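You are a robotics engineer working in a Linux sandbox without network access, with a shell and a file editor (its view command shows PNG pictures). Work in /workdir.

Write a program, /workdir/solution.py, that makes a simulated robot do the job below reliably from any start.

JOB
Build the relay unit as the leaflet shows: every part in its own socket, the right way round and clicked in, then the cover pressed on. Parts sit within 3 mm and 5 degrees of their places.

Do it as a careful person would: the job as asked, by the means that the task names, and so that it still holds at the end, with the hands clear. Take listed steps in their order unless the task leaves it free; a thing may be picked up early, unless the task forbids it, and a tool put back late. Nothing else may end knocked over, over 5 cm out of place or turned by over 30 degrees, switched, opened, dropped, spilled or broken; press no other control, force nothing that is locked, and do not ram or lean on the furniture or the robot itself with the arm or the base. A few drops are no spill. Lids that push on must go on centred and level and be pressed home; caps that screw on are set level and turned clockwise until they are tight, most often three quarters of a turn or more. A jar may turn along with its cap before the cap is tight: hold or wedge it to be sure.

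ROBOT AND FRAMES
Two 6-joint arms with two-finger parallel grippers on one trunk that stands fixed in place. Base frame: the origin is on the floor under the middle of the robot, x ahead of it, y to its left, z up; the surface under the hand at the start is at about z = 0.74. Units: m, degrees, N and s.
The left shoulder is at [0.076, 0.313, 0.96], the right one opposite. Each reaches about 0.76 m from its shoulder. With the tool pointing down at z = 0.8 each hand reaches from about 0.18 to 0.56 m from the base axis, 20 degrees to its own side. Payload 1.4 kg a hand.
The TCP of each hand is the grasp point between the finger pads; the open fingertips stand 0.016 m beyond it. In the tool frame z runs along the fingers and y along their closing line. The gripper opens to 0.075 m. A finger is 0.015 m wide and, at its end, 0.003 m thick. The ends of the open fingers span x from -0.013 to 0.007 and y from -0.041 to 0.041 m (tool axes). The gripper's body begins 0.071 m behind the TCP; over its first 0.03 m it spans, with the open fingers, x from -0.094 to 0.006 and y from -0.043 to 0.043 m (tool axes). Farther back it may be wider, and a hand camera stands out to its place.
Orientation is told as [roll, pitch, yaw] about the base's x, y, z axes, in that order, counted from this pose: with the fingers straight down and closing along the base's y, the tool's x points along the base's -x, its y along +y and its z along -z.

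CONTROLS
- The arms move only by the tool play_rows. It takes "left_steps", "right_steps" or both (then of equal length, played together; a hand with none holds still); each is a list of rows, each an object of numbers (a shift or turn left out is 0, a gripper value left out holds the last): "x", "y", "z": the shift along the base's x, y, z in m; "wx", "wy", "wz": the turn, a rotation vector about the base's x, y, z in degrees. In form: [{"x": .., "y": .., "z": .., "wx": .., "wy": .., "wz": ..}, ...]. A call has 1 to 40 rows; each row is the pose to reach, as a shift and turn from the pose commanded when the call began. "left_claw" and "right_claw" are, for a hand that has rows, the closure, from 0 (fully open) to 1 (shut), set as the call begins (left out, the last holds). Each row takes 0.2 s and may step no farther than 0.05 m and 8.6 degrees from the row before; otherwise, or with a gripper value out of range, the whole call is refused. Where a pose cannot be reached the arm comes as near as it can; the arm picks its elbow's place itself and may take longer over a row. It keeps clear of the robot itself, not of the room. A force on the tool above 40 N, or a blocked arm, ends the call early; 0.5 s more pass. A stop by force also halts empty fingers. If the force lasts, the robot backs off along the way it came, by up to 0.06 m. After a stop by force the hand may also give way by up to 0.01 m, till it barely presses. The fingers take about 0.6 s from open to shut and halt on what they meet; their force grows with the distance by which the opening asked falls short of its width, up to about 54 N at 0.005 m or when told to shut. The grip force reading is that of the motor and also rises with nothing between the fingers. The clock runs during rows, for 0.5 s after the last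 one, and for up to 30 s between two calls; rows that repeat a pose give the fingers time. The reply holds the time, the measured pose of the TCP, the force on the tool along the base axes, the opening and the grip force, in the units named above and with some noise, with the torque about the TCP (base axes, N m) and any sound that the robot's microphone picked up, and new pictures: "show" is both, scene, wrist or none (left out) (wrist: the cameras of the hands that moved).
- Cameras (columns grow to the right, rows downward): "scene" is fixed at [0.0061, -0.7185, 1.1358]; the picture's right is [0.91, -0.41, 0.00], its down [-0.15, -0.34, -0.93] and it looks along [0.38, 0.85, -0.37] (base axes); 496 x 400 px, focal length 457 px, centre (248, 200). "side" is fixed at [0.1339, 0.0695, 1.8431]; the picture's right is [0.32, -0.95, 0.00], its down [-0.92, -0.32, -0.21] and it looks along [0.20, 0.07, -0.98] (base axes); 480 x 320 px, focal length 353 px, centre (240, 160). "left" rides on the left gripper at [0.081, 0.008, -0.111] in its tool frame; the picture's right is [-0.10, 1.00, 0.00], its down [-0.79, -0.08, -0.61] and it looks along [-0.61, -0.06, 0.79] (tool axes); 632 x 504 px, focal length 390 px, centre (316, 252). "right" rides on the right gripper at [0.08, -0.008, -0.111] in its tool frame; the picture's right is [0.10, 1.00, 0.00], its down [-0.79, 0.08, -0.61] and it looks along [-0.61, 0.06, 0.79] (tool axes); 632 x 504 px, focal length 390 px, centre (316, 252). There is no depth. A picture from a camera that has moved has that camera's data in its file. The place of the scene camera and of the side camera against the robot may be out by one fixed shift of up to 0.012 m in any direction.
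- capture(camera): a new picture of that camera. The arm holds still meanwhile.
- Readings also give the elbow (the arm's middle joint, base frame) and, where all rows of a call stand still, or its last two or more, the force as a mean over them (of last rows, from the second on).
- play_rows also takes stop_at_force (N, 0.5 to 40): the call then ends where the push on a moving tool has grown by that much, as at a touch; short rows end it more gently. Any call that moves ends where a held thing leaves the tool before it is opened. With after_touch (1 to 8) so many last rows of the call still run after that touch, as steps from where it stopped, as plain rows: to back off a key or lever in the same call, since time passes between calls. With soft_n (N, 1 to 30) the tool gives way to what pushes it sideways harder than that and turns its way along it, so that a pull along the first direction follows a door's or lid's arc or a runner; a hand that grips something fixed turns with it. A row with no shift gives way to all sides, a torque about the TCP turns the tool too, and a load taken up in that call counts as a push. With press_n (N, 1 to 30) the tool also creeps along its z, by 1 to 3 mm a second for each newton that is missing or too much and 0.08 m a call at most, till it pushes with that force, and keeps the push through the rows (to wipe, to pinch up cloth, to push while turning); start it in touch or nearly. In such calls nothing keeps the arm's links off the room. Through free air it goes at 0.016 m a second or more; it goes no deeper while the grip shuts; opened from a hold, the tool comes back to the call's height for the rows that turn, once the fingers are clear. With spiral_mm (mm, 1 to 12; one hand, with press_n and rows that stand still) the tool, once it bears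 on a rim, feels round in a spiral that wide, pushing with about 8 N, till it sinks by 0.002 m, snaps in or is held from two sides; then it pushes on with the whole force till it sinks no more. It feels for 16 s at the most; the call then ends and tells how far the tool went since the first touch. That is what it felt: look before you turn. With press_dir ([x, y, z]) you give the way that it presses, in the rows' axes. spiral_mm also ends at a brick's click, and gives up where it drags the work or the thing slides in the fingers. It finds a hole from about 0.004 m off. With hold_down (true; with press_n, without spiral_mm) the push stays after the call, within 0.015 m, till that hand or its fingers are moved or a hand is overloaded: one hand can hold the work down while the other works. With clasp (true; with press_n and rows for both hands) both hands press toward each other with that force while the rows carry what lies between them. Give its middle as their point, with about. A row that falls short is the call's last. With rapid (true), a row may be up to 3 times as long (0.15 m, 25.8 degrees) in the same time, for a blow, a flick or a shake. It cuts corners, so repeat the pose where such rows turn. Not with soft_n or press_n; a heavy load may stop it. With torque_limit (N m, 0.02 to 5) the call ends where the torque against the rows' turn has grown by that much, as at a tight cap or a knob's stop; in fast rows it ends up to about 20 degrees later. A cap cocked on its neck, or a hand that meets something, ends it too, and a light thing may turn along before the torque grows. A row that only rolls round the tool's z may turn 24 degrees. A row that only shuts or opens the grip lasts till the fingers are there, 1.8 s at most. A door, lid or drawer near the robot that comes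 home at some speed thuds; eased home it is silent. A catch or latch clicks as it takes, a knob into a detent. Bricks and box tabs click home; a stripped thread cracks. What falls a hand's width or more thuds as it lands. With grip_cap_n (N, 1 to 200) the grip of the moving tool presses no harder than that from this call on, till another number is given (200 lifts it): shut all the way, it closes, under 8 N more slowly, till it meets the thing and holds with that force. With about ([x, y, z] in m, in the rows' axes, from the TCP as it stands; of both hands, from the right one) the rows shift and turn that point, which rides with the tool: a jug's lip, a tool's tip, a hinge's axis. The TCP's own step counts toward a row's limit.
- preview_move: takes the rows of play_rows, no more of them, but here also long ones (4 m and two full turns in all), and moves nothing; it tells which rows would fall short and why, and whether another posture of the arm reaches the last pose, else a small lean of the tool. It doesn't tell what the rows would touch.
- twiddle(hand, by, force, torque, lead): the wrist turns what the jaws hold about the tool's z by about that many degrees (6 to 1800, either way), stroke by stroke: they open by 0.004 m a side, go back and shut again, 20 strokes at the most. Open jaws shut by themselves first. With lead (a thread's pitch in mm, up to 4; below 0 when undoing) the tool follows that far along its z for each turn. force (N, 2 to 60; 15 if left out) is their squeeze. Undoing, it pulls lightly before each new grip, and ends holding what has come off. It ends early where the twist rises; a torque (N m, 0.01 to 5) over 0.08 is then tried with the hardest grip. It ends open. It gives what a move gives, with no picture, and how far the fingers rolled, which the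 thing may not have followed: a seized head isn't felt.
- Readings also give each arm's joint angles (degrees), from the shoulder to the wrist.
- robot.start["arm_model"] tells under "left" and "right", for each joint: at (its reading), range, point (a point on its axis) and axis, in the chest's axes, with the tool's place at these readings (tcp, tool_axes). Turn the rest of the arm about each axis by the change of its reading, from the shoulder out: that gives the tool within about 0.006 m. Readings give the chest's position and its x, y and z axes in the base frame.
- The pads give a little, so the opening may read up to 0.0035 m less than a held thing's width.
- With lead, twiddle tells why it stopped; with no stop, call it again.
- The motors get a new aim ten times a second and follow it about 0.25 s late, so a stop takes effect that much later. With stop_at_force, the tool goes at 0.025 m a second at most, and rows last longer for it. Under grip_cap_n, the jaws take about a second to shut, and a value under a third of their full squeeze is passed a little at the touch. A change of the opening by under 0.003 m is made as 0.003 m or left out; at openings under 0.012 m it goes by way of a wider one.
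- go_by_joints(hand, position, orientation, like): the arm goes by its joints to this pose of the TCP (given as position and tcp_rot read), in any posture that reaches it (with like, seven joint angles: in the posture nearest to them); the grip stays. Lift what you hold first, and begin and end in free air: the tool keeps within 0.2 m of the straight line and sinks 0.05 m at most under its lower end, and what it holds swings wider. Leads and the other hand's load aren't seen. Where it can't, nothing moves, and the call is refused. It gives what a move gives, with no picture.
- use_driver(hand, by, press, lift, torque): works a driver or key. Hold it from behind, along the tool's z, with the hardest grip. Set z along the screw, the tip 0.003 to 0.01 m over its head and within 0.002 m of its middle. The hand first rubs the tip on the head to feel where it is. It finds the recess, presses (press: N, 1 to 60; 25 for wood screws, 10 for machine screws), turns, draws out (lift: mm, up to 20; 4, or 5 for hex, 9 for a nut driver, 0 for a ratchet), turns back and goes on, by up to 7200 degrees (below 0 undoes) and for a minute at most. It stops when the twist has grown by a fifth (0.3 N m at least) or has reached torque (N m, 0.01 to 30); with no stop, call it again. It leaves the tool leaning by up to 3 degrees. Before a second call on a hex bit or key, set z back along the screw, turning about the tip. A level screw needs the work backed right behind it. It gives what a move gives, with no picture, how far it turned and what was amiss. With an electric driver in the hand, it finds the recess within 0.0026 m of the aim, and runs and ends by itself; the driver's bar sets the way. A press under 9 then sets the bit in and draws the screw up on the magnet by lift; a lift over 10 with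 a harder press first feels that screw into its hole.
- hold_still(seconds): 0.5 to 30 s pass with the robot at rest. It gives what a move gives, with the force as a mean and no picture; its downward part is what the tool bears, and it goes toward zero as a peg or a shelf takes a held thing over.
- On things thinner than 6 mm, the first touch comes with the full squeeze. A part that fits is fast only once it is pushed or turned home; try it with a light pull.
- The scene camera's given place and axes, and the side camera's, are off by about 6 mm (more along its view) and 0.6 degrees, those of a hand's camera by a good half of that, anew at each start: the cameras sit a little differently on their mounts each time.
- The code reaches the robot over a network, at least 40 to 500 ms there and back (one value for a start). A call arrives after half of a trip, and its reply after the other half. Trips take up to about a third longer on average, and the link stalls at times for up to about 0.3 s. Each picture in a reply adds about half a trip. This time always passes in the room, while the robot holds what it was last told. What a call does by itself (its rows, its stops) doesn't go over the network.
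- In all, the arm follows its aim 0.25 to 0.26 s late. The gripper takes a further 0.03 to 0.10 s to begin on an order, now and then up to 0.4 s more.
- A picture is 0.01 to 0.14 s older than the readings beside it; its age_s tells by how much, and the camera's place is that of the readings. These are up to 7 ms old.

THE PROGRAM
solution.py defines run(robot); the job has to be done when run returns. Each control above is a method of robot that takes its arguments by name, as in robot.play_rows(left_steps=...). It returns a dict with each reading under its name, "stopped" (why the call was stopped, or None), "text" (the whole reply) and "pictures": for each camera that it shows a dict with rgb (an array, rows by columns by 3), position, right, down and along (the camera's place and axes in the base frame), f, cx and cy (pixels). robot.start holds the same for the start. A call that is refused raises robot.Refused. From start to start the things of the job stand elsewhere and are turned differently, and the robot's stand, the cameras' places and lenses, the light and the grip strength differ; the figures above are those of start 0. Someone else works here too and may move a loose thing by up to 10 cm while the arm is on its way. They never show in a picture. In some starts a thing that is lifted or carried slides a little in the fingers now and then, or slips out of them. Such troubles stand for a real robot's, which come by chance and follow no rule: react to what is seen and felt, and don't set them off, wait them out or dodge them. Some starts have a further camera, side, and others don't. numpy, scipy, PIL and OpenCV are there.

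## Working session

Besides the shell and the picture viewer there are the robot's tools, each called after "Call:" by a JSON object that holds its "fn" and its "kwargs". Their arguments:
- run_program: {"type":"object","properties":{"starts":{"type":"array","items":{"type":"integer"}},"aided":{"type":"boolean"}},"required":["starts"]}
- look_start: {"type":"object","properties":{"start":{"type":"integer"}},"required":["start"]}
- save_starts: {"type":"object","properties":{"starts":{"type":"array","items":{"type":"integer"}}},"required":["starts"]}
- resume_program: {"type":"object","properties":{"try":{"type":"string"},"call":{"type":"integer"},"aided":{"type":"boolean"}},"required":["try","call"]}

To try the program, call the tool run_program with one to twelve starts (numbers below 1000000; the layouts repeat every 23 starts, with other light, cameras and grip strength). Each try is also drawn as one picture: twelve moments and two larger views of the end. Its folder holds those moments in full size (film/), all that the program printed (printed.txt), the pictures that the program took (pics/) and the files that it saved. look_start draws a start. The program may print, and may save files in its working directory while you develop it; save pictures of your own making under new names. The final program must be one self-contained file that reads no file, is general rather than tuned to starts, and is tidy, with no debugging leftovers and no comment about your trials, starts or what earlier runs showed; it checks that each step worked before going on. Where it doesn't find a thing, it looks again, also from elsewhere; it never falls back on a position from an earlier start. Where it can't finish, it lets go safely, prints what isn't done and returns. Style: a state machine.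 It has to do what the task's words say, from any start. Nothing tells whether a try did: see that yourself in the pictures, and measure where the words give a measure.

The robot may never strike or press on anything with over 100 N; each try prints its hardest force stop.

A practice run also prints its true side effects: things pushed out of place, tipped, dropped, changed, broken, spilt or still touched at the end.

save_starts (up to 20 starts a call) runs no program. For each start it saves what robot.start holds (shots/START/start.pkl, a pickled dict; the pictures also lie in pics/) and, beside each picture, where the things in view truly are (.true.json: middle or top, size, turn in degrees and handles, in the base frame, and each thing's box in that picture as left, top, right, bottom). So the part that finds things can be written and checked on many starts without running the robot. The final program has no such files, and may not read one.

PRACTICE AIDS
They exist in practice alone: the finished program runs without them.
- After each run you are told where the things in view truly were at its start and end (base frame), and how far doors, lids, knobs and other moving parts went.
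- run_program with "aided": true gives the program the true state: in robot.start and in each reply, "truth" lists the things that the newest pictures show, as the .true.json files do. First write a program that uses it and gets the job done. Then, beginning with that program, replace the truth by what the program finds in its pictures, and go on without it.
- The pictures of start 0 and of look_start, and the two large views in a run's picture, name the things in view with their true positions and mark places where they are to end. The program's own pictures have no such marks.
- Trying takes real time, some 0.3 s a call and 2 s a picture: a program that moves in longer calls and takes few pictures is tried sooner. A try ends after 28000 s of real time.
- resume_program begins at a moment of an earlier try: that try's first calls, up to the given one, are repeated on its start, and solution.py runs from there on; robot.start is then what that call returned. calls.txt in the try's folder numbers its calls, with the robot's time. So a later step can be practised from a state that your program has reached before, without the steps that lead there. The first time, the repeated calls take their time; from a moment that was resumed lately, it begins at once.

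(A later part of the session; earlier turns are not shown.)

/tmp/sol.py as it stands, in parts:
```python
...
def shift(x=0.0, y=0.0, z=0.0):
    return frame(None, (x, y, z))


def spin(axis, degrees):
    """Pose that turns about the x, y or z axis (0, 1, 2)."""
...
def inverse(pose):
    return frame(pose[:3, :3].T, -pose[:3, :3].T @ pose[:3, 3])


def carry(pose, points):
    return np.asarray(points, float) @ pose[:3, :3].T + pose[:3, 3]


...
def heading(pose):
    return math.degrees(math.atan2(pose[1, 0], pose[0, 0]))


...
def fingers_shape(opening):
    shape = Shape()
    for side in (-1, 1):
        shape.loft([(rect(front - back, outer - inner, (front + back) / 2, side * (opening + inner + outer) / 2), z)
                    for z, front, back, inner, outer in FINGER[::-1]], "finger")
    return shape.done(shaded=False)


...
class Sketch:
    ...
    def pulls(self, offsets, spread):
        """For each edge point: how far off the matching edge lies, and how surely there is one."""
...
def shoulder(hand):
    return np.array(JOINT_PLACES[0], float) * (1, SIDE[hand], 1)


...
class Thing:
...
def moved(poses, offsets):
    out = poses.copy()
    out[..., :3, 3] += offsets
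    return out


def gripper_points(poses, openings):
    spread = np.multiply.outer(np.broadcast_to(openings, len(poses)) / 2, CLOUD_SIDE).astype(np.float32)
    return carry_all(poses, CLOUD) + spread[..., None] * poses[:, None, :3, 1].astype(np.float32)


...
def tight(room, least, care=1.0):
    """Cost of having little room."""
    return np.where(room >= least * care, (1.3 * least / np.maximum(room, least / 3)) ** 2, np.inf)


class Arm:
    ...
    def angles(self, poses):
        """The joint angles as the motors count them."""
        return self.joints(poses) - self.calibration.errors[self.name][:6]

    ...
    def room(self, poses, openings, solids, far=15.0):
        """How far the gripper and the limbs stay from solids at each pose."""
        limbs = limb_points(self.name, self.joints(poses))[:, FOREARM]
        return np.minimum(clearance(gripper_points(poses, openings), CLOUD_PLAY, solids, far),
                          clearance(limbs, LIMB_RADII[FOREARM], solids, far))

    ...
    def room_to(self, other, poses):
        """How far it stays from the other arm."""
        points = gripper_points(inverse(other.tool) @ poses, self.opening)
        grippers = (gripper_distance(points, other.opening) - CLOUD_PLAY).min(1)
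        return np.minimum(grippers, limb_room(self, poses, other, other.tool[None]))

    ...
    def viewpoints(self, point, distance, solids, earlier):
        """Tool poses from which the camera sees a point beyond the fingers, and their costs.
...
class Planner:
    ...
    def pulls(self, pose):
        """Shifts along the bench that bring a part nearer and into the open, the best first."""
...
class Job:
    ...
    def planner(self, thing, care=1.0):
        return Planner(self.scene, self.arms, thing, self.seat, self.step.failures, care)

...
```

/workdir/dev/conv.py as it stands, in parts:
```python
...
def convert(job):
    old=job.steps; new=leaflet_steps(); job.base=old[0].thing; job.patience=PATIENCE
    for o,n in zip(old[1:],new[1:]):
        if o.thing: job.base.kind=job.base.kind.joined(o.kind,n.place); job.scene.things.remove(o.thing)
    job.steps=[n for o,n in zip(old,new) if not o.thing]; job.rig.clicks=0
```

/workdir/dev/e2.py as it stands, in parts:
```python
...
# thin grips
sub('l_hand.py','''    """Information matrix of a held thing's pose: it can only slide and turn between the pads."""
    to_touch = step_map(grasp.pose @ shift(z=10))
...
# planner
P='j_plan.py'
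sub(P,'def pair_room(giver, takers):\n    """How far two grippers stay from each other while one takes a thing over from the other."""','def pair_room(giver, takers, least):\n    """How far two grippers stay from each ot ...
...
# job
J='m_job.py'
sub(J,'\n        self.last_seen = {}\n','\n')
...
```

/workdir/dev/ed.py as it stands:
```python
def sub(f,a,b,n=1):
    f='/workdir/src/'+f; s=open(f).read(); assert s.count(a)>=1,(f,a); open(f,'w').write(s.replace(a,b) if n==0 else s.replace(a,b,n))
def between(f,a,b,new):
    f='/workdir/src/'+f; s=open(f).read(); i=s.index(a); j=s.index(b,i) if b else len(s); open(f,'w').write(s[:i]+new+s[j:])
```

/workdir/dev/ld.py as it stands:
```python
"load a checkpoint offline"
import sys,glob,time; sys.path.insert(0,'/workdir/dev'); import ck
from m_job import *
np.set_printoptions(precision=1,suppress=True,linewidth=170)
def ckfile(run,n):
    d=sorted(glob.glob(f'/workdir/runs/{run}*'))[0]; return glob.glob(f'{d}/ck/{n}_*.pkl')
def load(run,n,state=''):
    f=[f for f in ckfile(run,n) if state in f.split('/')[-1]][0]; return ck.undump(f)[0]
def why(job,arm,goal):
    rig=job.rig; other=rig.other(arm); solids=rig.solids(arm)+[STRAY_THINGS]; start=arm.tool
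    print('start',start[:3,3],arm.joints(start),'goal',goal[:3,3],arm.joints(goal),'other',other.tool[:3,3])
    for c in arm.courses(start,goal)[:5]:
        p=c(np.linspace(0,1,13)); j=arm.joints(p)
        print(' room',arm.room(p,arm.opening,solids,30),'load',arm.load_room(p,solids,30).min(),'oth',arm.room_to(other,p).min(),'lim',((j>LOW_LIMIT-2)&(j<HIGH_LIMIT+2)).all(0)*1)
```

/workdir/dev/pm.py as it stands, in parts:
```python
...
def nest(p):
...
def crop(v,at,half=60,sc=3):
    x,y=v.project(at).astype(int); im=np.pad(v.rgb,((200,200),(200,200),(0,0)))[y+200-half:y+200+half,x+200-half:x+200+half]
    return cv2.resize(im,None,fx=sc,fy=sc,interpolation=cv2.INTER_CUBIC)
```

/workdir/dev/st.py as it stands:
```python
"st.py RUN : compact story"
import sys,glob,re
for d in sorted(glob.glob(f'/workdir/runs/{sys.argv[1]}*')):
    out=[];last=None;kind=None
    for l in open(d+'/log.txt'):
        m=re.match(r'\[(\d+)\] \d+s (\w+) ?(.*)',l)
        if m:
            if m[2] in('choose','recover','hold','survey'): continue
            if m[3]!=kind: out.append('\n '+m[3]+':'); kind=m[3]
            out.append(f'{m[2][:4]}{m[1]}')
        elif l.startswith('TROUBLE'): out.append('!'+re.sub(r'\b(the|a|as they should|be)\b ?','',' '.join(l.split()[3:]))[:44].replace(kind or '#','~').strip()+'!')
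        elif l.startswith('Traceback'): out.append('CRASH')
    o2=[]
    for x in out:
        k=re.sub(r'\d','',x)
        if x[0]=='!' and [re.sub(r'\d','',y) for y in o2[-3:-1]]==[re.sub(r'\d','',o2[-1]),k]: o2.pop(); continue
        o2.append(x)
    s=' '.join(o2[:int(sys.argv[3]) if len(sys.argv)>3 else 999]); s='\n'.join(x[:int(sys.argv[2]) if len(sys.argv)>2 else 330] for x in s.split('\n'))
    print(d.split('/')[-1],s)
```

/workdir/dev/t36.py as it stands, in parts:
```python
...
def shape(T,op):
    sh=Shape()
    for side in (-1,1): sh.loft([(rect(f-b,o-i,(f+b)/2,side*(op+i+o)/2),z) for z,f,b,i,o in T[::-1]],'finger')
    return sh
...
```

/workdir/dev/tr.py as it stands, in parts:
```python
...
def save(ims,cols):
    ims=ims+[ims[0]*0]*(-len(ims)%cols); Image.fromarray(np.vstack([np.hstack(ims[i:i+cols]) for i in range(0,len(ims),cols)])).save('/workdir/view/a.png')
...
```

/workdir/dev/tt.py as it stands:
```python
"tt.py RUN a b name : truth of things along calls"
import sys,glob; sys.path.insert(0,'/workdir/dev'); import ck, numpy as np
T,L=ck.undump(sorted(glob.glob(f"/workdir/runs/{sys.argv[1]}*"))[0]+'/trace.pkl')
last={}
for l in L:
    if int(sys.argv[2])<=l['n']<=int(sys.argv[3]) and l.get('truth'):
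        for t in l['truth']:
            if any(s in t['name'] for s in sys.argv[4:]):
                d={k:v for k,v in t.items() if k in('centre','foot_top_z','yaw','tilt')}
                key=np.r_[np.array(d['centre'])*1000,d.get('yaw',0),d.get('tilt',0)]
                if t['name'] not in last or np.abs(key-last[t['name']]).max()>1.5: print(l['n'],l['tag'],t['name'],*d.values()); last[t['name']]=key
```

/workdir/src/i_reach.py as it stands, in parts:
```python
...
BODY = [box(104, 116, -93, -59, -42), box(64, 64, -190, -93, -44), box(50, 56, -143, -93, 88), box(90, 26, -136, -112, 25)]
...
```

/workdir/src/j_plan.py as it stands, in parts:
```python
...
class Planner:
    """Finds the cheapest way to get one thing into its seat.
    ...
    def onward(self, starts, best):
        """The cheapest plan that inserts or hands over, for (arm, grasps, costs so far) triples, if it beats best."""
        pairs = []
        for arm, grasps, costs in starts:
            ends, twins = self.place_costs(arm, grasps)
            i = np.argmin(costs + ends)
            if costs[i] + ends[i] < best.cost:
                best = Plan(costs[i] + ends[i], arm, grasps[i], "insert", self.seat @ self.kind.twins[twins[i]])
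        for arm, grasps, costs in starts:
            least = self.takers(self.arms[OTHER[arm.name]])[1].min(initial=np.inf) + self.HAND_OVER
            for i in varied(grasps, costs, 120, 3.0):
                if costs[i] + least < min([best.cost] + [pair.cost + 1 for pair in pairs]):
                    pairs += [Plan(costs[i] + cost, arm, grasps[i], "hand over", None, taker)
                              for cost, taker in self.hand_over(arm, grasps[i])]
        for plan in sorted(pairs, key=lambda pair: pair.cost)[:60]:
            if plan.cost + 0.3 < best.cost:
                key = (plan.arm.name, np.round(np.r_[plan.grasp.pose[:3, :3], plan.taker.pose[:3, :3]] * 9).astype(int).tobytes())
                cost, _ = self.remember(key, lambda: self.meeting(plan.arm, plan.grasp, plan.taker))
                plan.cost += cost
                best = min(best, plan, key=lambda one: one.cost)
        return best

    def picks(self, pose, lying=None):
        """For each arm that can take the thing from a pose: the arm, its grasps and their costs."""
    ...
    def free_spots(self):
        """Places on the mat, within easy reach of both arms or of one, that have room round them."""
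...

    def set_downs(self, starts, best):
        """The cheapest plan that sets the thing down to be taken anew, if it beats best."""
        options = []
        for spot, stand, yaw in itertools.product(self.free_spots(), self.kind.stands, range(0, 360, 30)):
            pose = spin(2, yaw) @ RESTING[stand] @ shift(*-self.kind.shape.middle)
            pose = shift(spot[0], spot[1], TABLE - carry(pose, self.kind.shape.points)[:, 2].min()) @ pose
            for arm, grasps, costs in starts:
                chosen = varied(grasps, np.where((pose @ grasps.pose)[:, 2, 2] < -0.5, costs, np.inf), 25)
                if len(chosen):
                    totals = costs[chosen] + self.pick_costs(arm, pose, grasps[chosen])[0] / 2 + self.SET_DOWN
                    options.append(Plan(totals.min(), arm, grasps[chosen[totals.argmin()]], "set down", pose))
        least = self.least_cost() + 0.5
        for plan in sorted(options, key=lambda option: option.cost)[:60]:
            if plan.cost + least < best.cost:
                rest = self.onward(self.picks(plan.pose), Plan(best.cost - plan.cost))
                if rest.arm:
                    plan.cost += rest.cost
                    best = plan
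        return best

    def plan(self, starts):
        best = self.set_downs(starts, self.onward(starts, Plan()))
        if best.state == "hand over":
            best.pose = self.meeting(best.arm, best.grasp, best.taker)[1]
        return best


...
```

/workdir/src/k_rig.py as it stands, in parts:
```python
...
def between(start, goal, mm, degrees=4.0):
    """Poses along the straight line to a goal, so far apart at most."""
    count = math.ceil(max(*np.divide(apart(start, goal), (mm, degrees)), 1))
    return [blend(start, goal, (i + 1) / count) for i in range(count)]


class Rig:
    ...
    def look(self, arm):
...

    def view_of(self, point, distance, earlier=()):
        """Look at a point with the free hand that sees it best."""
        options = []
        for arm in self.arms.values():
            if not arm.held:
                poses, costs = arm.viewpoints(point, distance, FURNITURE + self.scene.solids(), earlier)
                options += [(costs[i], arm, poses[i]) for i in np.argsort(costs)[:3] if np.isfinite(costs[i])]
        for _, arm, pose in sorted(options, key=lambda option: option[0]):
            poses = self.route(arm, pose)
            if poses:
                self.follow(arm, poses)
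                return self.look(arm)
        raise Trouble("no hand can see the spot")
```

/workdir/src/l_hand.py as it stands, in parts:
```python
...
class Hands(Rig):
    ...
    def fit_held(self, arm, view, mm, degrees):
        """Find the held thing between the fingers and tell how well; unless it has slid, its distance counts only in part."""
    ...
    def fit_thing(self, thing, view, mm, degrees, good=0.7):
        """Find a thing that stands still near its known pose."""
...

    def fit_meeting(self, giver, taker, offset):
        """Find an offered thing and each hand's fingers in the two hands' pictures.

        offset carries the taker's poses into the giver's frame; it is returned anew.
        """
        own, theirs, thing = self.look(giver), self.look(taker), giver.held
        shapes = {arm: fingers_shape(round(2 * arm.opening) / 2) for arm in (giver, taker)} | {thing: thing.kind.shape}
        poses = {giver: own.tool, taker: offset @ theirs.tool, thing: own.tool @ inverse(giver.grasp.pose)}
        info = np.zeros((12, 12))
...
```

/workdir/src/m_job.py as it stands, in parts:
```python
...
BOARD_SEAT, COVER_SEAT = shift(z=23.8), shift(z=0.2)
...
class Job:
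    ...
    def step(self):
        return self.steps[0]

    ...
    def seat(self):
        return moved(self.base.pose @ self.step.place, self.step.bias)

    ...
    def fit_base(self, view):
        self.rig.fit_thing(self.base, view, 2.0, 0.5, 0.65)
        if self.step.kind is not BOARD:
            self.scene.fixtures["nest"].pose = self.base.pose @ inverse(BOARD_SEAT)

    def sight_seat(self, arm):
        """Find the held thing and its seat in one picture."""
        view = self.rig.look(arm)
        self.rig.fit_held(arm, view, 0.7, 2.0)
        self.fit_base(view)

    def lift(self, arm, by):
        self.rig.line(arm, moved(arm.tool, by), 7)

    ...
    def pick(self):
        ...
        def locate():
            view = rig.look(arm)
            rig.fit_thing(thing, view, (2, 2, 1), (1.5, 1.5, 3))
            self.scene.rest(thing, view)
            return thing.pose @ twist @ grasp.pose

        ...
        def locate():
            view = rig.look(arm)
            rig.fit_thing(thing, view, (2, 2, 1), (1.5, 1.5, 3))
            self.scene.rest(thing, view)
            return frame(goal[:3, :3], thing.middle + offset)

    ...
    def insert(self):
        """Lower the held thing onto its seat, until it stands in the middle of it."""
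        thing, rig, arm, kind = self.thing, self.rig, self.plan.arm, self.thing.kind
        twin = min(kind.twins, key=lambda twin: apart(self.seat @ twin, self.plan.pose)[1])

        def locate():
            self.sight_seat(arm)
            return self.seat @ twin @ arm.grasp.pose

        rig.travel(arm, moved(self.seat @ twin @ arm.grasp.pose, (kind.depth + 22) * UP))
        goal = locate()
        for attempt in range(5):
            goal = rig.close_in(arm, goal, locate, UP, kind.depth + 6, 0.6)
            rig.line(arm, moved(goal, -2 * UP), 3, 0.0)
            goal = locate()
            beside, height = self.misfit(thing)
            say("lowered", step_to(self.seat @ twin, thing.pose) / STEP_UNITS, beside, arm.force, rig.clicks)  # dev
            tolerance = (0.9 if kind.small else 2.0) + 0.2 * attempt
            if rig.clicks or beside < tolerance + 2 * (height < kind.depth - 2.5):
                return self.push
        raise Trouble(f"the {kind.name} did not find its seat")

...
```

```bash
cd /workdir; cat src/d_fit.py
```

```text
from c_models import *

# ----------------------------------------------------------------------------- pictures and pose fitting


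class View:
    """A picture with its camera's pose, and the things that stand in the way as (shape, pose) in the camera's frame."""

    def __init__(self, picture, pose):
        self.rgb = picture["rgb"]
        self.smooth = cv2.GaussianBlur(self.rgb.astype(np.float32), (0, 0), 0.6)
        self.focal = picture["f"]
        self.centre = np.array([picture["cx"], picture["cy"]]) - 0.5
        self.size = np.array(self.rgb.shape[1::-1])
        self.pose = pose
        self.blockers = []
        self.gain = np.ones(3)
        self.smaller = {}

    def shrunk(self, times):
        """The same view with so many times fewer rows and columns."""
        if times == 1:
            return self
        if times not in self.smaller:
            width, height = self.size // times
            rgb = cv2.resize(self.rgb[:height * times, :width * times], (width, height), interpolation=cv2.INTER_AREA)
            cx, cy = (self.centre + 0.5) / times
            self.smaller[times] = View({"rgb": rgb, "f": self.focal / times, "cx": cx, "cy": cy}, None)
        small = self.smaller[times]
        small.pose, small.blockers, small.gain = self.pose, self.blockers, self.gain
        return small

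    def flatten(self, local):
        return local[..., :2] / np.maximum(local[..., 2:], 1.0) * self.focal + self.centre

    def project(self, points):
        return self.flatten(carry(inverse(self.pose), points))

    def rays(self, pixels):
        flat = (np.asarray(pixels, float) - self.centre) / self.focal
        return np.concatenate([flat, np.ones(flat.shape[:-1] + (1,))], -1) @ self.pose[:3, :3].T

    def ground(self, pixels, height):
        """Where the rays of these pixels meet a level plane."""
        rays = self.rays(pixels)
        return self.pose[:3, 3] + rays * (height - self.pose[2, 3]) / np.minimum(rays[..., 2:], -1e-3)

    def free(self):
        """Mask of the pixels that no blocker covers."""
        small = self.shrunk(4)
        mask = cv2.erode((small.draw(self.blockers, (0, 0, *small.size), 1) < 0).astype(np.uint8), None)
        return cv2.resize(mask, self.size.tolist(), interpolation=cv2.INTER_NEAREST)

    def window(self, shape, local, margin):
        """Left, top, right and bottom of the part of the picture round a shape, or None."""
        points = carry(local, shape.points)
        pixels = self.flatten(points[points[:, 2] > 20])
        if len(pixels) == 0:
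            return None
        low = np.maximum(np.floor(pixels.min(0) - margin), 0).astype(int)
        high = np.minimum(np.ceil(pixels.max(0) + margin), self.size).astype(int)
        return (*low, *high) if (high - low > 8).all() else None

    def draw(self, things, window, fine):
        """Number of the nearest face at each of fine x fine points a pixel (-1: none), for (shape, pose) pairs."""
        left, top, right, bottom = window
        width, height = (right - left) * fine, (bottom - top) * fine
        faces, nearness = np.full((height, width), -1, np.int16), np.zeros((height, width), np.float32)
        columns, rows = np.arange(width, dtype=np.float32), np.arange(height, dtype=np.float32)
        middle, focal = (self.centre - (left, top) + 0.5) * fine - 0.5, self.focal * fine
        first = 0
        for shape, local in things:
            corners, normals = carry(local, shape.corners), shape.normals @ local[:3, :3].T
            offsets = (corners[:, 0] * normals).sum(1)
            flat = corners[..., :2] / np.maximum(corners[..., 2:], 1.0) * focal + middle
            low = np.maximum(np.ceil(flat.min(1)), 0).astype(int)
            high = np.minimum(np.floor(flat.max(1)) + 1, (width, height)).astype(int)
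            shown = np.nonzero((offsets < -1e-6) & (corners[..., 2].min(1) > 10) & (high > low).all(1))[0]
            flat, planes = flat[shown], normals[shown] / offsets[shown, None] / (focal, focal, 1)
            planes[:, 2] -= planes[:, :2] @ middle
            sides = np.roll(flat, -1, 1) - flat
            slopes = sides[..., 0] / np.where(np.abs(sides[..., 1]) < 1e-6, 1, sides[..., 1])
            starts = flat[..., 0] - slopes * flat[..., 1]
            lefts = np.where(sides[..., 1] > 1e-6, starts, -1e12)
            rights = np.where(sides[..., 1] < -1e-6, starts, 1e12)
            for k, (i, (x0, y0), (x1, y1), (a, b, c)) in enumerate(
                    zip(shown.tolist(), low[shown].tolist(), high[shown].tolist(), planes.tolist())):
                x, y = columns[x0:x1], rows[y0:y1, None]
                run = y * slopes[k]
                near = a * x + (b * y + c)
                seen = (x >= (run + lefts[k]).max(1, keepdims=True).astype(np.float32))
                seen &= x <= (run + rights[k]).min(1, keepdims=True).astype(np.float32)
                seen &= near > nearness[y0:y1, x0:x1]
                np.copyto(nearness[y0:y1, x0:x1], near, where=seen)
                np.copyto(faces[y0:y1, x0:x1], first + i, where=seen)
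            first += len(shape.corners)
        return faces


def sample(image, x, y):
    return cv2.remap(image, x.astype(np.float32), y.astype(np.float32), cv2.INTER_LINEAR,
                     borderMode=cv2.BORDER_REPLICATE)


class Sketch:
    """A shape drawn into a view, and how well the picture's edges match its edges at each small offset."""

    HALF = 4
    TAPER = np.exp(-0.5 * (np.arange(-HALF, HALF + 1) / 3.0) ** 2).astype(np.float32)
    NOISE = 150.0
    FLOOR = 0.04

    def __init__(self, view, shape, pose, reach, learn, extras=()):
        self.view, self.shape, self.count = view, shape, 0
        back = inverse(view.pose)
        self.local = back @ pose
        self.window = view.window(shape, self.local, reach + 6)
        if self.window is None:
            return
        left, top, right, bottom = self.window
        self.fine = 3 if (right - left) * (bottom - top) < 30000 else 2 if reach < 5 else 1
        self.things = [(shape, self.local)] + [(other, back @ place) for other, place in extras] + view.blockers
        self.faces = view.draw(self.things, self.window, self.fine)
        self.real = view.smooth[top:bottom, left:right]
        self.colour_in(learn)
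        self.find_edges(reach)
        if self.count:
            self.match(reach)

    def colour_in(self, learn):
        """Colour each group of faces: by its paint or, with learn, as the picture shows it."""
        firsts = np.cumsum([0] + [len(shape.group_paint) for shape, _ in self.things])
        total, self.own = firsts[-1], firsts[1]
        self.group = np.concatenate([shape.group + first for (shape, _), first in zip(self.things, firsts)] + [[total]])
        self.paints = np.array([PAINT[paint] for shape, _ in self.things for paint in shape.group_paint], float)
        rise = np.concatenate([shape.group_normal @ (self.view.pose @ local)[2, :3] for shape, local in self.things])
        palette = self.paints * self.view.gain * (0.66 + 0.34 * np.clip(rise, -0.3, 1))[:, None]
        self.labels = labels = self.group[self.faces[self.fine // 2::self.fine, self.fine // 2::self.fine]].astype(np.int16)
        self.pure = cv2.erode(labels, None) == cv2.dilate(labels, None)
        if learn:
            weights, flat = np.where(self.pure, 1.0, 0.05).ravel(), labels.ravel()
            sums = np.stack([np.bincount(flat, weights * self.real[..., c].ravel(), total + 1) for c in range(3)], 1)
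            palette = (sums[:-1] + 0.1 * palette) / (np.bincount(flat, weights, total + 1)[:-1, None] + 0.1)
        self.palette = palette
        table = np.zeros((total + 1, 4), np.uint8)
        table[:-1] = np.c_[np.clip(palette, 0, 255), np.full(total, 255)]
        drawn = table[self.group].view(np.uint32)[:, 0][self.faces].view(np.uint8).reshape(*self.faces.shape, 4)
        drawn = cv2.resize(drawn, self.real.shape[1::-1], interpolation=cv2.INTER_AREA)
        self.drawn = cv2.GaussianBlur(drawn.astype(np.float32), (0, 0), 0.8)

    def find_edges(self, reach):
        """Pick points along the shape's visible edges."""
        shape, view = self.shape, self.view
        start, end = carry(self.local, shape.edge_from), carry(self.local, shape.edge_to)
        facing = ((shape.normals[shape.edge_face] @ self.local[:3, :3].T) * start).sum(1) < 0
        along = view.flatten(end) - view.flatten(start)
        lengths = np.linalg.norm(along, axis=1) * (facing & (start[:, 2] > 10) & (end[:, 2] > 10))
        self.spacing = float(np.clip(lengths.sum() / 2500, 2.5, 9))
        counts = np.clip((lengths / self.spacing).astype(int), lengths > 3, 150)
        edge = np.repeat(np.arange(len(counts)), counts)
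        index = np.arange(len(edge)) - np.repeat(np.cumsum(counts) - counts, counts)
        share = ((index + 1) / (counts[edge] + 1))[:, None]
        pixels = view.flatten(start[edge] + share * (end - start)[edge])
        normals = unit(along[edge])[:, ::-1] * (-1, 1)
        keep = ((pixels > 4) & (pixels < view.size - 5)).all(1)

        def face_at(offset):
            x, y = ((pixels + offset * normals - self.window[:2] + 0.5) * self.fine).astype(int).T
            return self.faces[np.clip(y, 0, self.faces.shape[0] - 1), np.clip(x, 0, self.faces.shape[1] - 1)]

        gap = 0.15 + 0.7 / self.fine
        inner, outer = face_at(-gap), face_at(gap)
        keep &= (inner == shape.edge_face[edge]) & (self.group[inner] != self.group[outer])
        blocker = len(self.group) - 1 - sum(len(other.corners) for other, _ in view.blockers)
        keep &= face_at(-2.5) < blocker
        kept = np.nonzero(keep)[0]
        twins = shape.edge_name[edge] * 400 + np.where(
            (shape.edge_to - shape.edge_from)[edge] @ (1, 0.37, 0.11) > 0, index, counts[edge] - 1 - index)
        kept = kept[np.unique(twins[kept], return_index=True)[1]]
        self.edge, self.share, self.count = edge[kept], share[kept], len(kept)
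        self.pixels, self.normals = pixels[kept], normals[kept]
        self.points = shape.edge_from[self.edge] + self.share * (shape.edge_to - shape.edge_from)[self.edge]

    def match(self, reach):
        """Compare the drawn and the real colour steps across each edge point, at offsets of half a pixel."""
        half, wide = self.HALF, int(2 * reach)
        self.offsets = np.arange(-wide, wide + 1) * 0.5

        def across(image, origin, steps, lateral):
            spots = (self.pixels - origin + lateral * self.normals[:, ::-1] * (1, -1))[:, None]
            spots = spots + self.normals[:, None] * (np.arange(-steps, steps + 1) * 0.5)[:, None]
            return sample(image, spots[..., 0], spots[..., 1])

        real = sum(across(self.view.smooth, 0, wide + half + 1, side) for side in (-0.7, 0.7)) / 2
        drawn = across(self.drawn, self.window[:2], half + 1, 0)
        open_ends = 255.1 - drawn[:, [0, -1], 3]
        lean = (open_ends[:, 1] / open_ends.sum(1))[:, None, None]
        ground = (1 - lean) * real[:, :2 * wide + 1] + lean * real[:, -2 * wide - 1:]
        real_step, drawn_step = real[:, 2:] - real[:, :-2], drawn[:, 2:] - drawn[:, :-2]
        colour, cover = drawn_step[..., :3], drawn_step[..., 3] / 255
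        windows = sliding_window_view(real_step, 2 * half + 1, axis=1)
        common = np.einsum("ndct,ntc->nd", windows, colour * self.TAPER[:, None])
        common -= (np.einsum("ndct,nt->ndc", windows, cover * self.TAPER) * ground).sum(2)
        real_power = sliding_window_view((real_step ** 2).sum(2), 2 * half + 1, axis=1) @ self.TAPER
        drawn_power = ((colour ** 2).sum(2) @ self.TAPER)[:, None] + (cover ** 2 @ self.TAPER)[:, None] * (ground ** 2).sum(2)
        drawn_power -= 2 * np.einsum("ndc,nc->nd", ground, np.einsum("ntc,nt->nc", colour, cover * self.TAPER))
        drawn_power = np.maximum(drawn_power, 0)
        balance = (4 * real_power * drawn_power / ((real_power + drawn_power) ** 2 + 1)) ** 0.15
        agreement = balance * common / np.sqrt((real_power + self.NOISE) * (drawn_power + self.NOISE))
        self.likeness = np.exp(6 * (agreement - 1))
        self.strength = drawn_power[:, wide] / (drawn_power[:, wide] + 4 * self.NOISE)

    def slopes(self, pose):
        """Offsets of the edge points at another pose, and their derivatives by a step of that pose."""
        local = inverse(self.view.pose) @ pose
        points = carry(local, self.points)
        offsets = ((self.view.flatten(points) - self.pixels) * self.normals).sum(1)
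        pull = np.c_[self.normals, -(self.normals * points[:, :2]).sum(1) / points[:, 2]]
        pull = (pull * self.view.focal / points[:, 2:]) @ local[:3, :3]
        return offsets, np.c_[pull, np.cross(self.points, pull)]

    def pulls(self, offsets, spread):
        """For each edge point: how far off the matching edge lies, and how surely there is one."""
        gaps = self.offsets - offsets[:, None]
        near = np.exp(-0.5 * (gaps / spread) ** 2)
        weights = self.likeness * near
        mass = weights.sum(1) + 1e-12
        return (weights * gaps).sum(1) / mass, mass / (mass + self.FLOOR * 5 * spread)


class Fit:
    """A fitted pose; info is its information matrix, quality the share of the expected edges that was found."""

    def __init__(self, pose, info, quality, sketches):
        self.pose, self.info, self.quality, self.sketches = pose, info, quality, sketches
        self.count = sum(sketch.count for sketch in sketches)


def fit_pose(shape, pose, views, reaches=(6, 3, 2), prior=None, trust=None, extras=(), blind=1):
    """Pose at which the shape's edges lie on the views' edges.

    Each reach is one pass that looks so many pixels across the edges; the first blind passes use the paints' own
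    colours. prior is the pose expected beforehand, trust its information matrix.
    """
    prior = pose if prior is None else prior
    trust = stiffness(30, 20) if trust is None else trust
    info, quality, sketches = np.zeros((6, 6)), 0.0, []
    for number, reach in enumerate(reaches):
        times = math.ceil(reach / 6)
        reach /= times
        sketches = [Sketch(view.shrunk(times), shape, pose, reach, number >= blind, extras) for view in views]
        sketches = [sketch for sketch in sketches if sketch.count >= 8]
        if not sketches:
            return Fit(pose, np.zeros((6, 6)), 0.0, [])
        for spread in np.geomspace(reach * 0.6, max(0.6, reach * 0.15), 9):
            info, push, found, wanted = np.zeros((6, 6)), np.zeros(6), 0.0, 1e-9
            for sketch in sketches:
                offsets, slopes = sketch.slopes(pose)
                gaps, sure = sketch.pulls(offsets, spread)
                weights = sure ** 2 / (0.3 + spread ** 2)
                info += (slopes.T * weights) @ slopes
                push += slopes.T @ (weights * gaps) * (1 + 0.25 / spread ** 2)
                found += sure @ sketch.strength
                wanted += sketch.strength.sum()
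            pose = nudge(pose, np.linalg.solve(info + trust, push + trust @ step_to(pose, prior)))
            quality = found / wanted
    return Fit(pose, info, quality, sketches)
```

```bash
cd /workdir; python dev/tr.py 033_start5 46 z=420 full=1; cp view/a.png /tmp/a1.png;  python dev/tr.py 033_start9 119 z=420 full=1; cp view/a.png /tmp/a2.png; python dev/tr.py 033_start10 65 z=420 full=1; cp view/a.png /tmp/a3.png; python -c "
from PIL import Image; import numpy as np
Image.fromarray(np.hstack([np.array(Image.open(f'/tmp/a{i}.png'))[:340] for i in (1,2,3)])).save('/workdir/view/a.png')"; python dev/st.py 033_start9 400; sed -n 95,122p runs/033_start9/log.txt | cut -c1-120; python dev/st.py 033_start6 400 | head -3
```

```text
033_start9 
 board: insp31 pick33 inse44 push78 rele80 !~ does not lie in nest! insp86 pick88 inse101 !nest is not where it was! inse122 push136 inse141 !left arm was stopped: out of reach! put_159 set_159 insp165 pick167 inse178 !nest is not where it was! put_182 set_182 insp188 pick190 inse202 !left arm was stopped: stopped in row 8 (left! put_232 set_232 insp238 pick241 inse254 !~ did not find its seat! in
[101] 129s insert board
    held 0.71 [ 0.   0.  -0.  -0.   0.1  0. ]
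    thing nest 0.92 [-0.  -0.4 -0.6 -0.3  0.1 -0.1]
    held 0.69 [-0.  -0.   0.1  0.   0.   0. ]
    thing nest 0.92 [-0.1 -1.8  0.7 -0.3  0.3 -0.2]
    close in 15.00 [-2.4 -1.1 -3. ] 2.66 0.79
    held 0.70 [ 0.  0. -0. -0.  0.  0.]
    thing nest 0.76 [-0.1 -1.7 -1.  -0.   0.4 -0.6]
    close in 15.00 [-2.3  0.5 -2.9] 2.38 0.98
    held 0.71 [-0. -0. -0. -0. -0.  0.]
    thing nest 0.83 [ 0.8  4.3 -1.2 -2.9 -0.2  0.3]
    close in 15.00 [ 6.2 -1.  -0.8] 6.30 2.81
    held 0.70 [ 0. -0.  0. -0.  0.  0.]
    thing nest 0.84 [ 0.1 -1.7 -1.3 -0.3 -0.2  0.3]
    close in 15.00 [-2.1  1.  -1.7] 2.30 1.04
    held 0.71 [ 0.  0. -0. -0.  0.  0.]
    thing nest 0.89 [ 0.1  4.3 -1.3 -1.8  0.2  0.1]
    close in 15.00 [ 4.1  0.3 -1.9] 4.08 1.63
    held 0.70 [-0. -0.  0. -0. -0.  0.]
    thing nest 0.93 [ 0.6 -0.5  0.8 -0.1 -0.2 -0.1]
    close in 15.00 [-1.7  0.5 -6.4] 1.76 0.60
    held 0.70 [ 0.1 -0.   0.1 -0.  -1.5 -0. ]
    thing nest 0.84 [-0.3 -0.6 -0.3  0.1  0.8  0.7]
    lowered [ 1.9  9.8 17.1  2.4  0.2 -0.7] 11.04 [-1.4 -0.4  6.2] 0
    held 0.71 [ 0.   0.  -0.   0.1 -0.1 -0. ]
    thing nest 0.00 [0. 0. 0. 0. 0. 0.]
TROUBLE 119 insert the nest is not where it was
[119] 162s recover board
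033_start6 
 board: insp32 pick34 inse44 push61 rele63 !~ does not lie in nest! insp69 pick72 inse87 push101 rele103 
 orange relay: insp107 pick110 hand119 inse145 push160 rele163 
```

View /workdir/view/a.png

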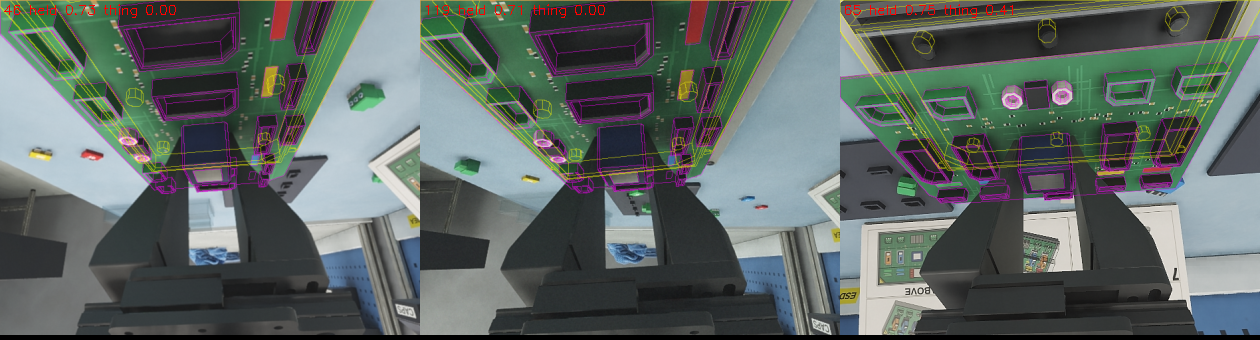

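```bash
cd /workdir/dev; cat > /tmp/e.py <<'EOF'
from ed import *
between('j_plan.py','    def set_downs(self','            for arm, grasps, costs in starts:\n                chosen','''    def resting_places(self):
        """Poses to set the thing down in: the board askew on the housing's rim, anything else on the mat."""
        if self.kind is BOARD:
            return [self.seat @ shift(z=8.1) @ spin(2, side * yaw) for yaw in (45, 70, 90, 110, 135) for side in (-1, 1)]
        poses = []
        for spot, stand, yaw in itertools.product(self.free_spots(), self.kind.stands, range(0, 360, 30)):
            pose = spin(2, yaw) @ RESTING[stand] @ shift(*-self.kind.shape.middle)
            poses.append(shift(spot[0], spot[1], TABLE - carry(pose, self.kind.shape.points)[:, 2].min()) @ pose)
        return poses

    def set_downs(self, starts, best):
        """The cheapest plan that sets the thing down to be taken anew, if it beats best."""
        options = []
        for pose in self.resting_places():
''')
between('k_rig.py','    def view_of(self','        for _, arm, pose in sorted(options','''    def view_of(self, point, distance, earlier=()):
        """Look at a point with the free hand that sees it best."""
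        options = []
        for arm in (arm for arm in self.arms.values() if not arm.held):
            other = self.other(arm)
            solids = FURNITURE + self.scene.solids() + [solid.at(other.tool) for solid in BODY if other.held]
            poses, costs = arm.viewpoints(point, distance, solids, earlier)
            if other.held and len(poses):
                costs += tight(arm.room_to(other, poses), 35)
            options += [(costs[i], arm, poses[i]) for i in np.argsort(costs)[:3] if np.isfinite(costs[i])]
''')
sub('l_hand.py','''    def fit_meeting(self''','''    def side_view(self, arm, thing):
        """The other hand's picture of a thing at an arm's fingers, placed so that it shows the thing at its known pose."""
        view, known = self.look(self.other(arm)), thing.pose
        view.blockers += [(shape, inverse(view.pose) @ arm.tool) for shape in (fingers_shape(round(arm.opening)), PALM)]
        self.fit_thing(thing, view, 4.0, 2.0)
        view.pose, thing.pose = known @ inverse(thing.pose) @ view.pose, known
        return view

    def fit_meeting(self''')
between('m_job.py','    def sight_seat','    def lift','''    def sight_seat(self, arm):
        """Find the held thing and its seat in one picture; the board hides its seat from the hand that holds it."""
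        view = self.rig.look(arm)
        self.rig.fit_held(arm, view, 0.7, 2.0)
        self.fit_base(self.rig.side_view(arm, self.thing) if self.step.kind is BOARD else view)

''')
sub('m_job.py','''(kind.depth + 22) * UP))
        goal = locate()''','''(kind.depth + 22) * UP))
        if kind is BOARD:
            rig.view_of(self.seat[:3, 3], 230)
        goal = locate()''')
sub('m_job.py','''            view = rig.look(arm)
            self.fit_base(view)
            rig.fit_thing(thing, view, 2.0, 2.0)
''','''            self.fit_base(rig.side_view(arm, thing))
''')
EOF
python /tmp/e.py; cd ..; cat > /tmp/t.py <<'EOF'
import sys; sys.path.insert(0,'/workdir/dev')
from ld import *
import json
job=load('033_start11',34,'pick')
for s in range(23):
    T={}
    for f in glob.glob(f'shots/{s}/pics/*.true.json'):
        j=json.load(open(f)); 
        for t in (j if isinstance(j,list) else j.get('things',j)): T[t['name']]=t
    if s==0: print(T.keys())
    def P(n,z): t=[v for k,v in T.items() if n in k][0]; return shift(t['centre'][0]*1e3,t['centre'][1]*1e3,z)@spin(2,t['yaw'])
    try: nest=P('housing',740)
    except IndexError: print(s,'no housing'); continue
    job.scene.fixtures={'nest':Thing(NEST,nest),'leaflet':Thing(LEAFLET,shift(nest[0,3]+185,nest[1,3],740)@spin(2,-90))}
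    b,c=Thing(BOARD,P('relay board',758)),Thing(COVER,P('cover',740)); job.scene.things=[b,c]
    out=[]
    for th,seat in((b,BOARD_SEAT),(c,BOARD_SEAT@COVER_SEAT)):
        pl=Planner(job.scene,job.arms,th,nest@seat,[],1.0); p=pl.plan(pl.picks(th.pose)); out.append(f'{p.arm and p.arm.name} {p.state} {p.cost:.1f}')
    print(s,nest[:2,3],round(heading(nest)),out)
EOF
python /tmp/t.py
```

```text
dict_keys(['relay board', 'orange relay', 'red fuse', 'terminal block', 'blue relay', 'yellow fuse', 'blue fuse', 'green fuse', 'radio module', 'heat sink', 'clear cover'])
0 no housing
1 no housing
2 no housing
3 no housing
4 no housing
5 no housing
6 no housing
7 no housing
8 no housing
9 no housing
10 no housing
11 no housing
12 no housing
13 no housing
14 no housing
15 no housing
16 no housing
17 no housing
18 no housing
19 no housing
20 no housing
21 no housing
22 no housingTraceback (most recent call last):
  File "/tmp/e.py", line 1, in <module>
    from ed import *
ModuleNotFoundError: No module named 'ed'
```

```bash
cd /workdir; python dev/st.py 033_start4 260 | tail -3;  python dev/st.py 033_start8 500 | tail -2; python dev/st.py 033_start6 300 | tail -2
```

```text
 yellow fuse: insp315 pick322 hand331 inse353 push363 rele366 
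 blue fuse: insp369 pick374 put_389 sear393 insp395 pick401 hand411 inse436 push444 rele447 
 green fuse: insp450 pick453 drag453 !there is no way to take ~! insp455 pick457 drag457 !there is no way to take ~! insp459 pick461 drag461 !there is no way to take ~! insp463 pick465 drag465 !there is no way to take ~! insp467 pick469 drag469 !there is no wa
 yellow fuse: insp380 pick384 set_393 insp399 pick404 hand414 inse436 push446 rele449 
 blue fuse: insp452 pick467 drag467 insp480 pick484 drag484 insp495 pick501 drag501 insp512 pick517 drag517 insp528 pick533 drag533 insp543 pick550 drag550 insp561 pick566 drag566 insp576 pick582 drag582 insp592 pick598 drag598 insp609 pick614 drag614 insp625 pick630 drag630 insp641 pick647 drag647 insp657 pick663 drag663 insp673 pick680 drag680 insp691 pick696 drag696 insp707 pick712 drag712 insp722 pick729 drag729 insp740 pick745 drag745 fini755
 heat sink: insp893 insp905 insp907 pick909 inse920 push928 rele931 
 radio module: sear934 !no ~ is in sight!
```

```bash
cd /workdir/dev; PYTHONPATH=/workdir/dev python /tmp/e.py; cd ..; f=$(ls shots/3/pics/*.true.json|head -1); python -c "
import json;j=json.load(open('$f')); print(j.keys() if isinstance(j,dict) else j[0]); print(str(j)[:900])"; python dev/tt.py 033_start4 0 456 "green fuse" nest hous;  python dev/tr.py 033_start4 453 z=640 full=1
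```

```text
dict_keys(['time_s', 'things'])
{'time_s': 0.0, 'things': [{'name': 'relay board', 'centre': [0.265, 0.336, 0.769], 'size': [0.184, 0.114, 0.026], 'yaw': 94.0, 'tilt': 0, 'foot_top_z': [0.756, 0.782], 'box': [452, 0, 632, 102]}, {'name': 'orange relay', 'centre': [0.416, 0.473, 0.753], 'size': [0.013, 0.029, 0.031], 'yaw': -173.0, 'tilt': 89, 'foot_top_z': [0.74, 0.767]}, {'name': 'red fuse', 'centre': [0.349, -0.029, 0.747], 'size': [0.019, 0.005, 0.019], 'yaw': 48.0, 'tilt': 90, 'foot_top_z': [0.74, 0.754], 'box': [116, 127, 138, 156]}, {'name': 'terminal block', 'centre': [0.313, 0.174, 0.747], 'size': [0.016, 0.014, 0.019], 'yaw': -17.0, 'tilt': 90, 'foot_top_z': [0.74, 0.754], 'box': [345, 69, 374, 97]}, {'name': 'blue relay', 'centre': [0.514, 0.346, 0.754], 'size': [0.013, 0.029, 0.031], 'yaw': -177.0, 'tilt': 90, 'foot_top_z': [0.748, 0.761], 'box': [497, 251, 532, 279]}, {'name': 'yellow fuse', 'centre': [0.55
1 survey green fuse [0.766, -0.232, 0.742] -88.0 90 [0.74, 0.745]
```

View /workdir/view/a.png

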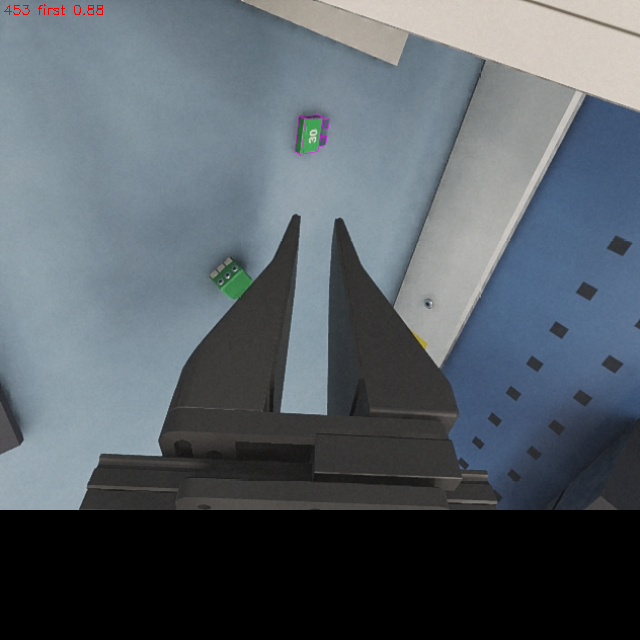

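```bash
cd /workdir; cat > /tmp/t.py <<'EOF'
import sys; sys.path.insert(0,'/workdir/dev')
from ld import *
import json
for s in range(23):
    T={}
    for f in glob.glob(f'shots/{s}/pics/*.true.json'):
        for t in json.load(open(f))['things']: T[(t['name'],tuple(t['centre']))]=t
    out=[]
    for (n,c),t in T.items():
        c=np.array(c)*1e3; r=min(np.linalg.norm((c-shoulder(h))[:2]) for h in SIDE)
        if r>610 or c[0]<245: out.append(f'{n[:10]} {c[0]:.0f},{c[1]:.0f} r{r:.0f}')
    print(s,len(T),' | '.join(out))
job=load('033_start4',453,'drag'); th=job.thing; pl=job.planner(th)
print(th.middle,job.scene.fixtures['leaflet'].pose[:3,3],heading(job.scene.fixtures['leaflet'].pose))
print([(round(c,1),p) for c,p in pl.pulls(th.pose)[:5]])
arm=job.arms['right']; x,y,_=th.middle-shoulder('right')
for tilt in range(44,90,4):
  o=[]
  for roll in (0,28,56,84,112):
    t=spin(2,math.degrees(math.atan2(y,x)))@spin(1,180-tilt)@spin(2,roll); t=t[None]
    t=moved(t,-np.c_[(t[:,:3,:3]@TIP)[:,:2],gripper_points(t,0)[:,CLOUD[:,2]>12,2].min(1)]); p=moved(t,th.middle+(10,0,1))
    o.append(f'{arm.room(p,0,FURNITURE,8.0)[0]:.1f}/{arm.room(p,0,pl.solids[4:],8.0)[0]:.1f}')
  print(tilt,arm.angles(p)[0],o)
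EOF
python /tmp/t.py
```

```text
0 16 orange rel 719,421 r670 | terminal b 649,-132 r612
1 16 
2 16 terminal b 652,-80 r632 | blue fuse 687,-121 r652 | terminal b 600,9 r613 | heat sink 233,288 r173
3 16 
4 16 terminal b 721,-311 r661 | green fuse 766,-232 r709
5 16 terminal b 638,-63 r625 | terminal b 713,-294 r653
6 16 
7 16 yellow fus 632,41 r628 | blue fuse 795,-233 r738 | orange rel 753,395 r699 | green fuse 704,-90 r677 | terminal b 701,83 r677 | radio modu 662,527 r643
8 16 orange rel 714,319 r654
9 16 orange rel 756,422 r707 | red fuse 747,-310 r687 | blue fuse 702,-244 r644 | terminal b 673,-348 r615 | radio modu 687,337 r628
10 16 blue relay 671,165 r626 | terminal b 772,-342 r713 | radio modu 669,59 r655 | heat sink 761,358 r703
11 16 orange rel 742,327 r683 | terminal b 714,-292 r654 | orange rel 688,235 r631
12 16 terminal b 232,-153 r226
13 16 yellow fus 647,17 r652
14 16 terminal b 710,-225 r654 | blue fuse 676,-331 r617 | terminal b 642,-60 r630 | terminal b 636,-20 r640
15 16 orange rel 719,481 r683 | red fuse 666,-123 r631 | radio modu 674,404 r623
16 16 red fuse 756,-333 r697 | radio modu 650,33 r648
17 16 terminal b 641,-42 r636 | terminal b 615,34 r615 | terminal b 639,-99 r613
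18 16 
19 16 terminal b 705,-319 r645 | blue fuse 669,13 r673 | terminal b 695,-155 r651 | orange rel 730,366 r673 | radio modu 672,380 r617 | heat sink 611,-31 r613
20 16 yellow fus 686,-215 r632 | terminal b 236,-167 r221
21 16 orange rel 662,156 r619
22 16 orange rel 717,335 r658 | red fuse 684,-326 r625 | blue fuse 640,-106 r612 | orange rel 715,272 r656 | heat sink 620,17 r627
[ 761.5 -248.9  742.2] [676.8  29.4 740. ] -102.0
[(np.float64(6.9), array([-110.,    0.,    0.])), (np.float64(7.1), array([-103.4,  -37.6,    0. ])), (np.float64(8.0), array([-85.,   0.,   0.])), (np.float64(8.1), array([-84.3, -70.7,   0. ])), (np.float64(8.2), array([-79.9, -29.1,   0. ]))]
44 [  1.7  84.8  36.2  15.4   2.  111. ] ['3.2/-31.8', '3.2/-14.0', '3.2/-12.3', '3.2/-22.8', '-5.9/-34.8']
48 [  1.6  81.8  45.7   4.8   2.2 111.2] ['-6.0/-29.5', '-6.0/-12.7', '3.2/-10.9', '3.2/-19.7', '-13.9/-28.4']
52 [  1.6  80.6  52.1  -4.2   2.4 111.4] ['-16.6/-27.1', '-16.6/-11.5', '3.0/-10.4', '1.7/-17.0', '-21.8/-24.6']
56 [  1.5  80.3  56.6 -12.4   2.6 111.6] ['-27.1/-24.7', '-27.2/-10.3', '-6.5/-11.2', '-4.9/-14.9', '-29.3/-22.0']
60 [  1.5  80.8  59.7 -20.1   2.8 111.9] ['-37.5/-22.4', '-37.5/-9.2', '-15.8/-12.5', '-11.4/-14.4', '-36.7/-17.5']
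64 [  1.4  81.9  61.6 -27.1   3.  112.1] ['-47.7/-20.1', '-47.5/-8.2', '-25.0/-14.2', '-17.7/-17.0', '-43.9/-13.6']
68 [  1.4  83.7  62.5 -33.7   3.1 112.4] ['-57.7/-17.8', '-57.2/-7.2', '-34.0/-16.4', '-23.9/-15.7', '-50.9/-11.8']
72 [  1.4  85.9  62.3 -39.8   3.2 112.7] ['-67.2/-15.6', '-66.7/-6.4', '-42.8/-19.2', '-29.9/-17.4', '-57.6/-16.4']
76 [  1.4  88.6  61.1 -45.3   3.3 113. ] ['-76.3/-13.4', '-75.8/-5.6', '-51.5/-13.1', '-35.8/-19.7', '-64.1/-28.6']
80 [  1.4  91.8  58.7 -50.2   3.3 113.3] ['-85.1/-11.3', '-84.6/-4.9', '-59.9/-5.6', '-41.5/-21.4', '-70.2/-37.5']
84 [  1.4  95.5  55.2 -54.4   3.4 113.6] ['-93.5/-9.2', '-92.9/-4.4', '-68.0/-14.8', '-47.0/-34.8', '-76.0/-45.1']
88 [  1.4  99.9  50.1 -57.7   3.3 114. ] ['-101.4/-7.3', '-100.8/-14.9', '-75.8/-28.7', '-52.3/-44.1', '-81.4/-36.4']
```

```bash
cd /workdir; ls shots/4/pics shots/7/pics; python -c "
from PIL import Image; import numpy as np,glob
a=[Image.open(glob.glob(f'shots/{s}/pics/*scene.png')[0]).convert('RGB') for s in (4,7)]
a=[x.crop((200,40,496,330)).resize((592,580),Image.LANCZOS) for x in a]
Image.fromarray(np.hstack([np.array(x) for x in a])).save('view/a.png')"; grep -n "def find_leaflet" -A32 src/f_bench.py
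```

```text
shots/4/pics:
000_left.json
000_left.png
000_left.true.json
000_right.json
000_right.png
000_right.true.json
000_scene.json
000_scene.png
000_scene.true.json
000_side.json
000_side.png
000_side.true.json

shots/7/pics:
000_left.json
000_left.png
000_left.true.json
000_right.json
000_right.png
000_right.true.json
000_scene.json
000_scene.png
000_scene.true.json
000_side.json
000_side.png
000_side.true.json
86:def find_leaflet(plan, nest):
87-    """Pose of the middle of the leaflet's foot, with y pointing away from the robot, or None."""
88-    red, _, blue = np.moveaxis(plan.smooth, -1, 0)
89-    x, y = np.moveaxis(plan.ground(np.stack(np.meshgrid(*map(np.arange, plan.size)), -1), TABLE)[..., :2], -1, 0)
90-    ahead = (x > nest[0, 3] + 110) & (x < nest[0, 3] + 290) & (np.abs(y - nest[1, 3]) < 380)
91-    columns, rows = largest_patch(ahead & (red > 170) & (blue - red < 22)).astype(int).T
92-    if len(set(columns)) < 80:
93-        return None
94-    edge = np.array([(x[row, column], y[row, column]) for column in set(columns) for row in [rows[columns == column].max()]])
95-    lines = [(np.sum(np.abs((edge - point) @ (math.cos(a), math.sin(a))) < 4), a, *point)
96-             for a in np.radians(np.arange(-20, 21)) for point in edge[::5]]
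97-    _, angle, *point = max(lines)
98-    pose = shift(*point, TABLE) @ spin(2, math.degrees(angle) - 90)
99-    along, off, _ = carry(inverse(pose), np.c_[edge, edge[:, 0]]).T
100-    foot = along[np.abs(off) < 6]
101-    return pose @ shift((foot.min() + foot.max()) / 2, np.median(off[np.abs(off) < 6]))
102-
103-
104-def strip_pairs(views, others, count=4):
105-    """Poses of the cover at which the views show two thin dark lines where its grip strips would be."""
106-    cell = 2.0
107-    plan = mosaic(views, TABLE + 40, cell)
108-    lines = cv2.morphologyEx(np.log(plan.smooth.mean(2) + 20), cv2.MORPH_BLACKHAT, np.ones((7, 7)))
109-    things = [(shape, inverse(plan.pose) @ pose) for shape, pose in others]
110-    taken = cv2.dilate((plan.draw(things, (0, 0, *plan.size), 1) >= 0).astype(np.uint8), np.ones((9, 9)))
111-    lines = np.minimum(lines, 0.2) * (taken == 0) * plan.covered
112-    lines, found = np.pad(lines.astype(np.float32), 40), []
113-    for angle in range(0, 180, 3):
114-        pose = shift(500, 50, TABLE) @ spin(2, angle)
115-        sums = []
116-        for y in (-22.6, 22.6):
117-            ends = plan.project(carry(pose, [(-50, y, 40), (50, y, 40)])) - plan.project(carry(pose, (0, 0, 40)))
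118-            sums.append(np.mean([lines[40 + row:row - 40, 40 + column:column - 40]
```

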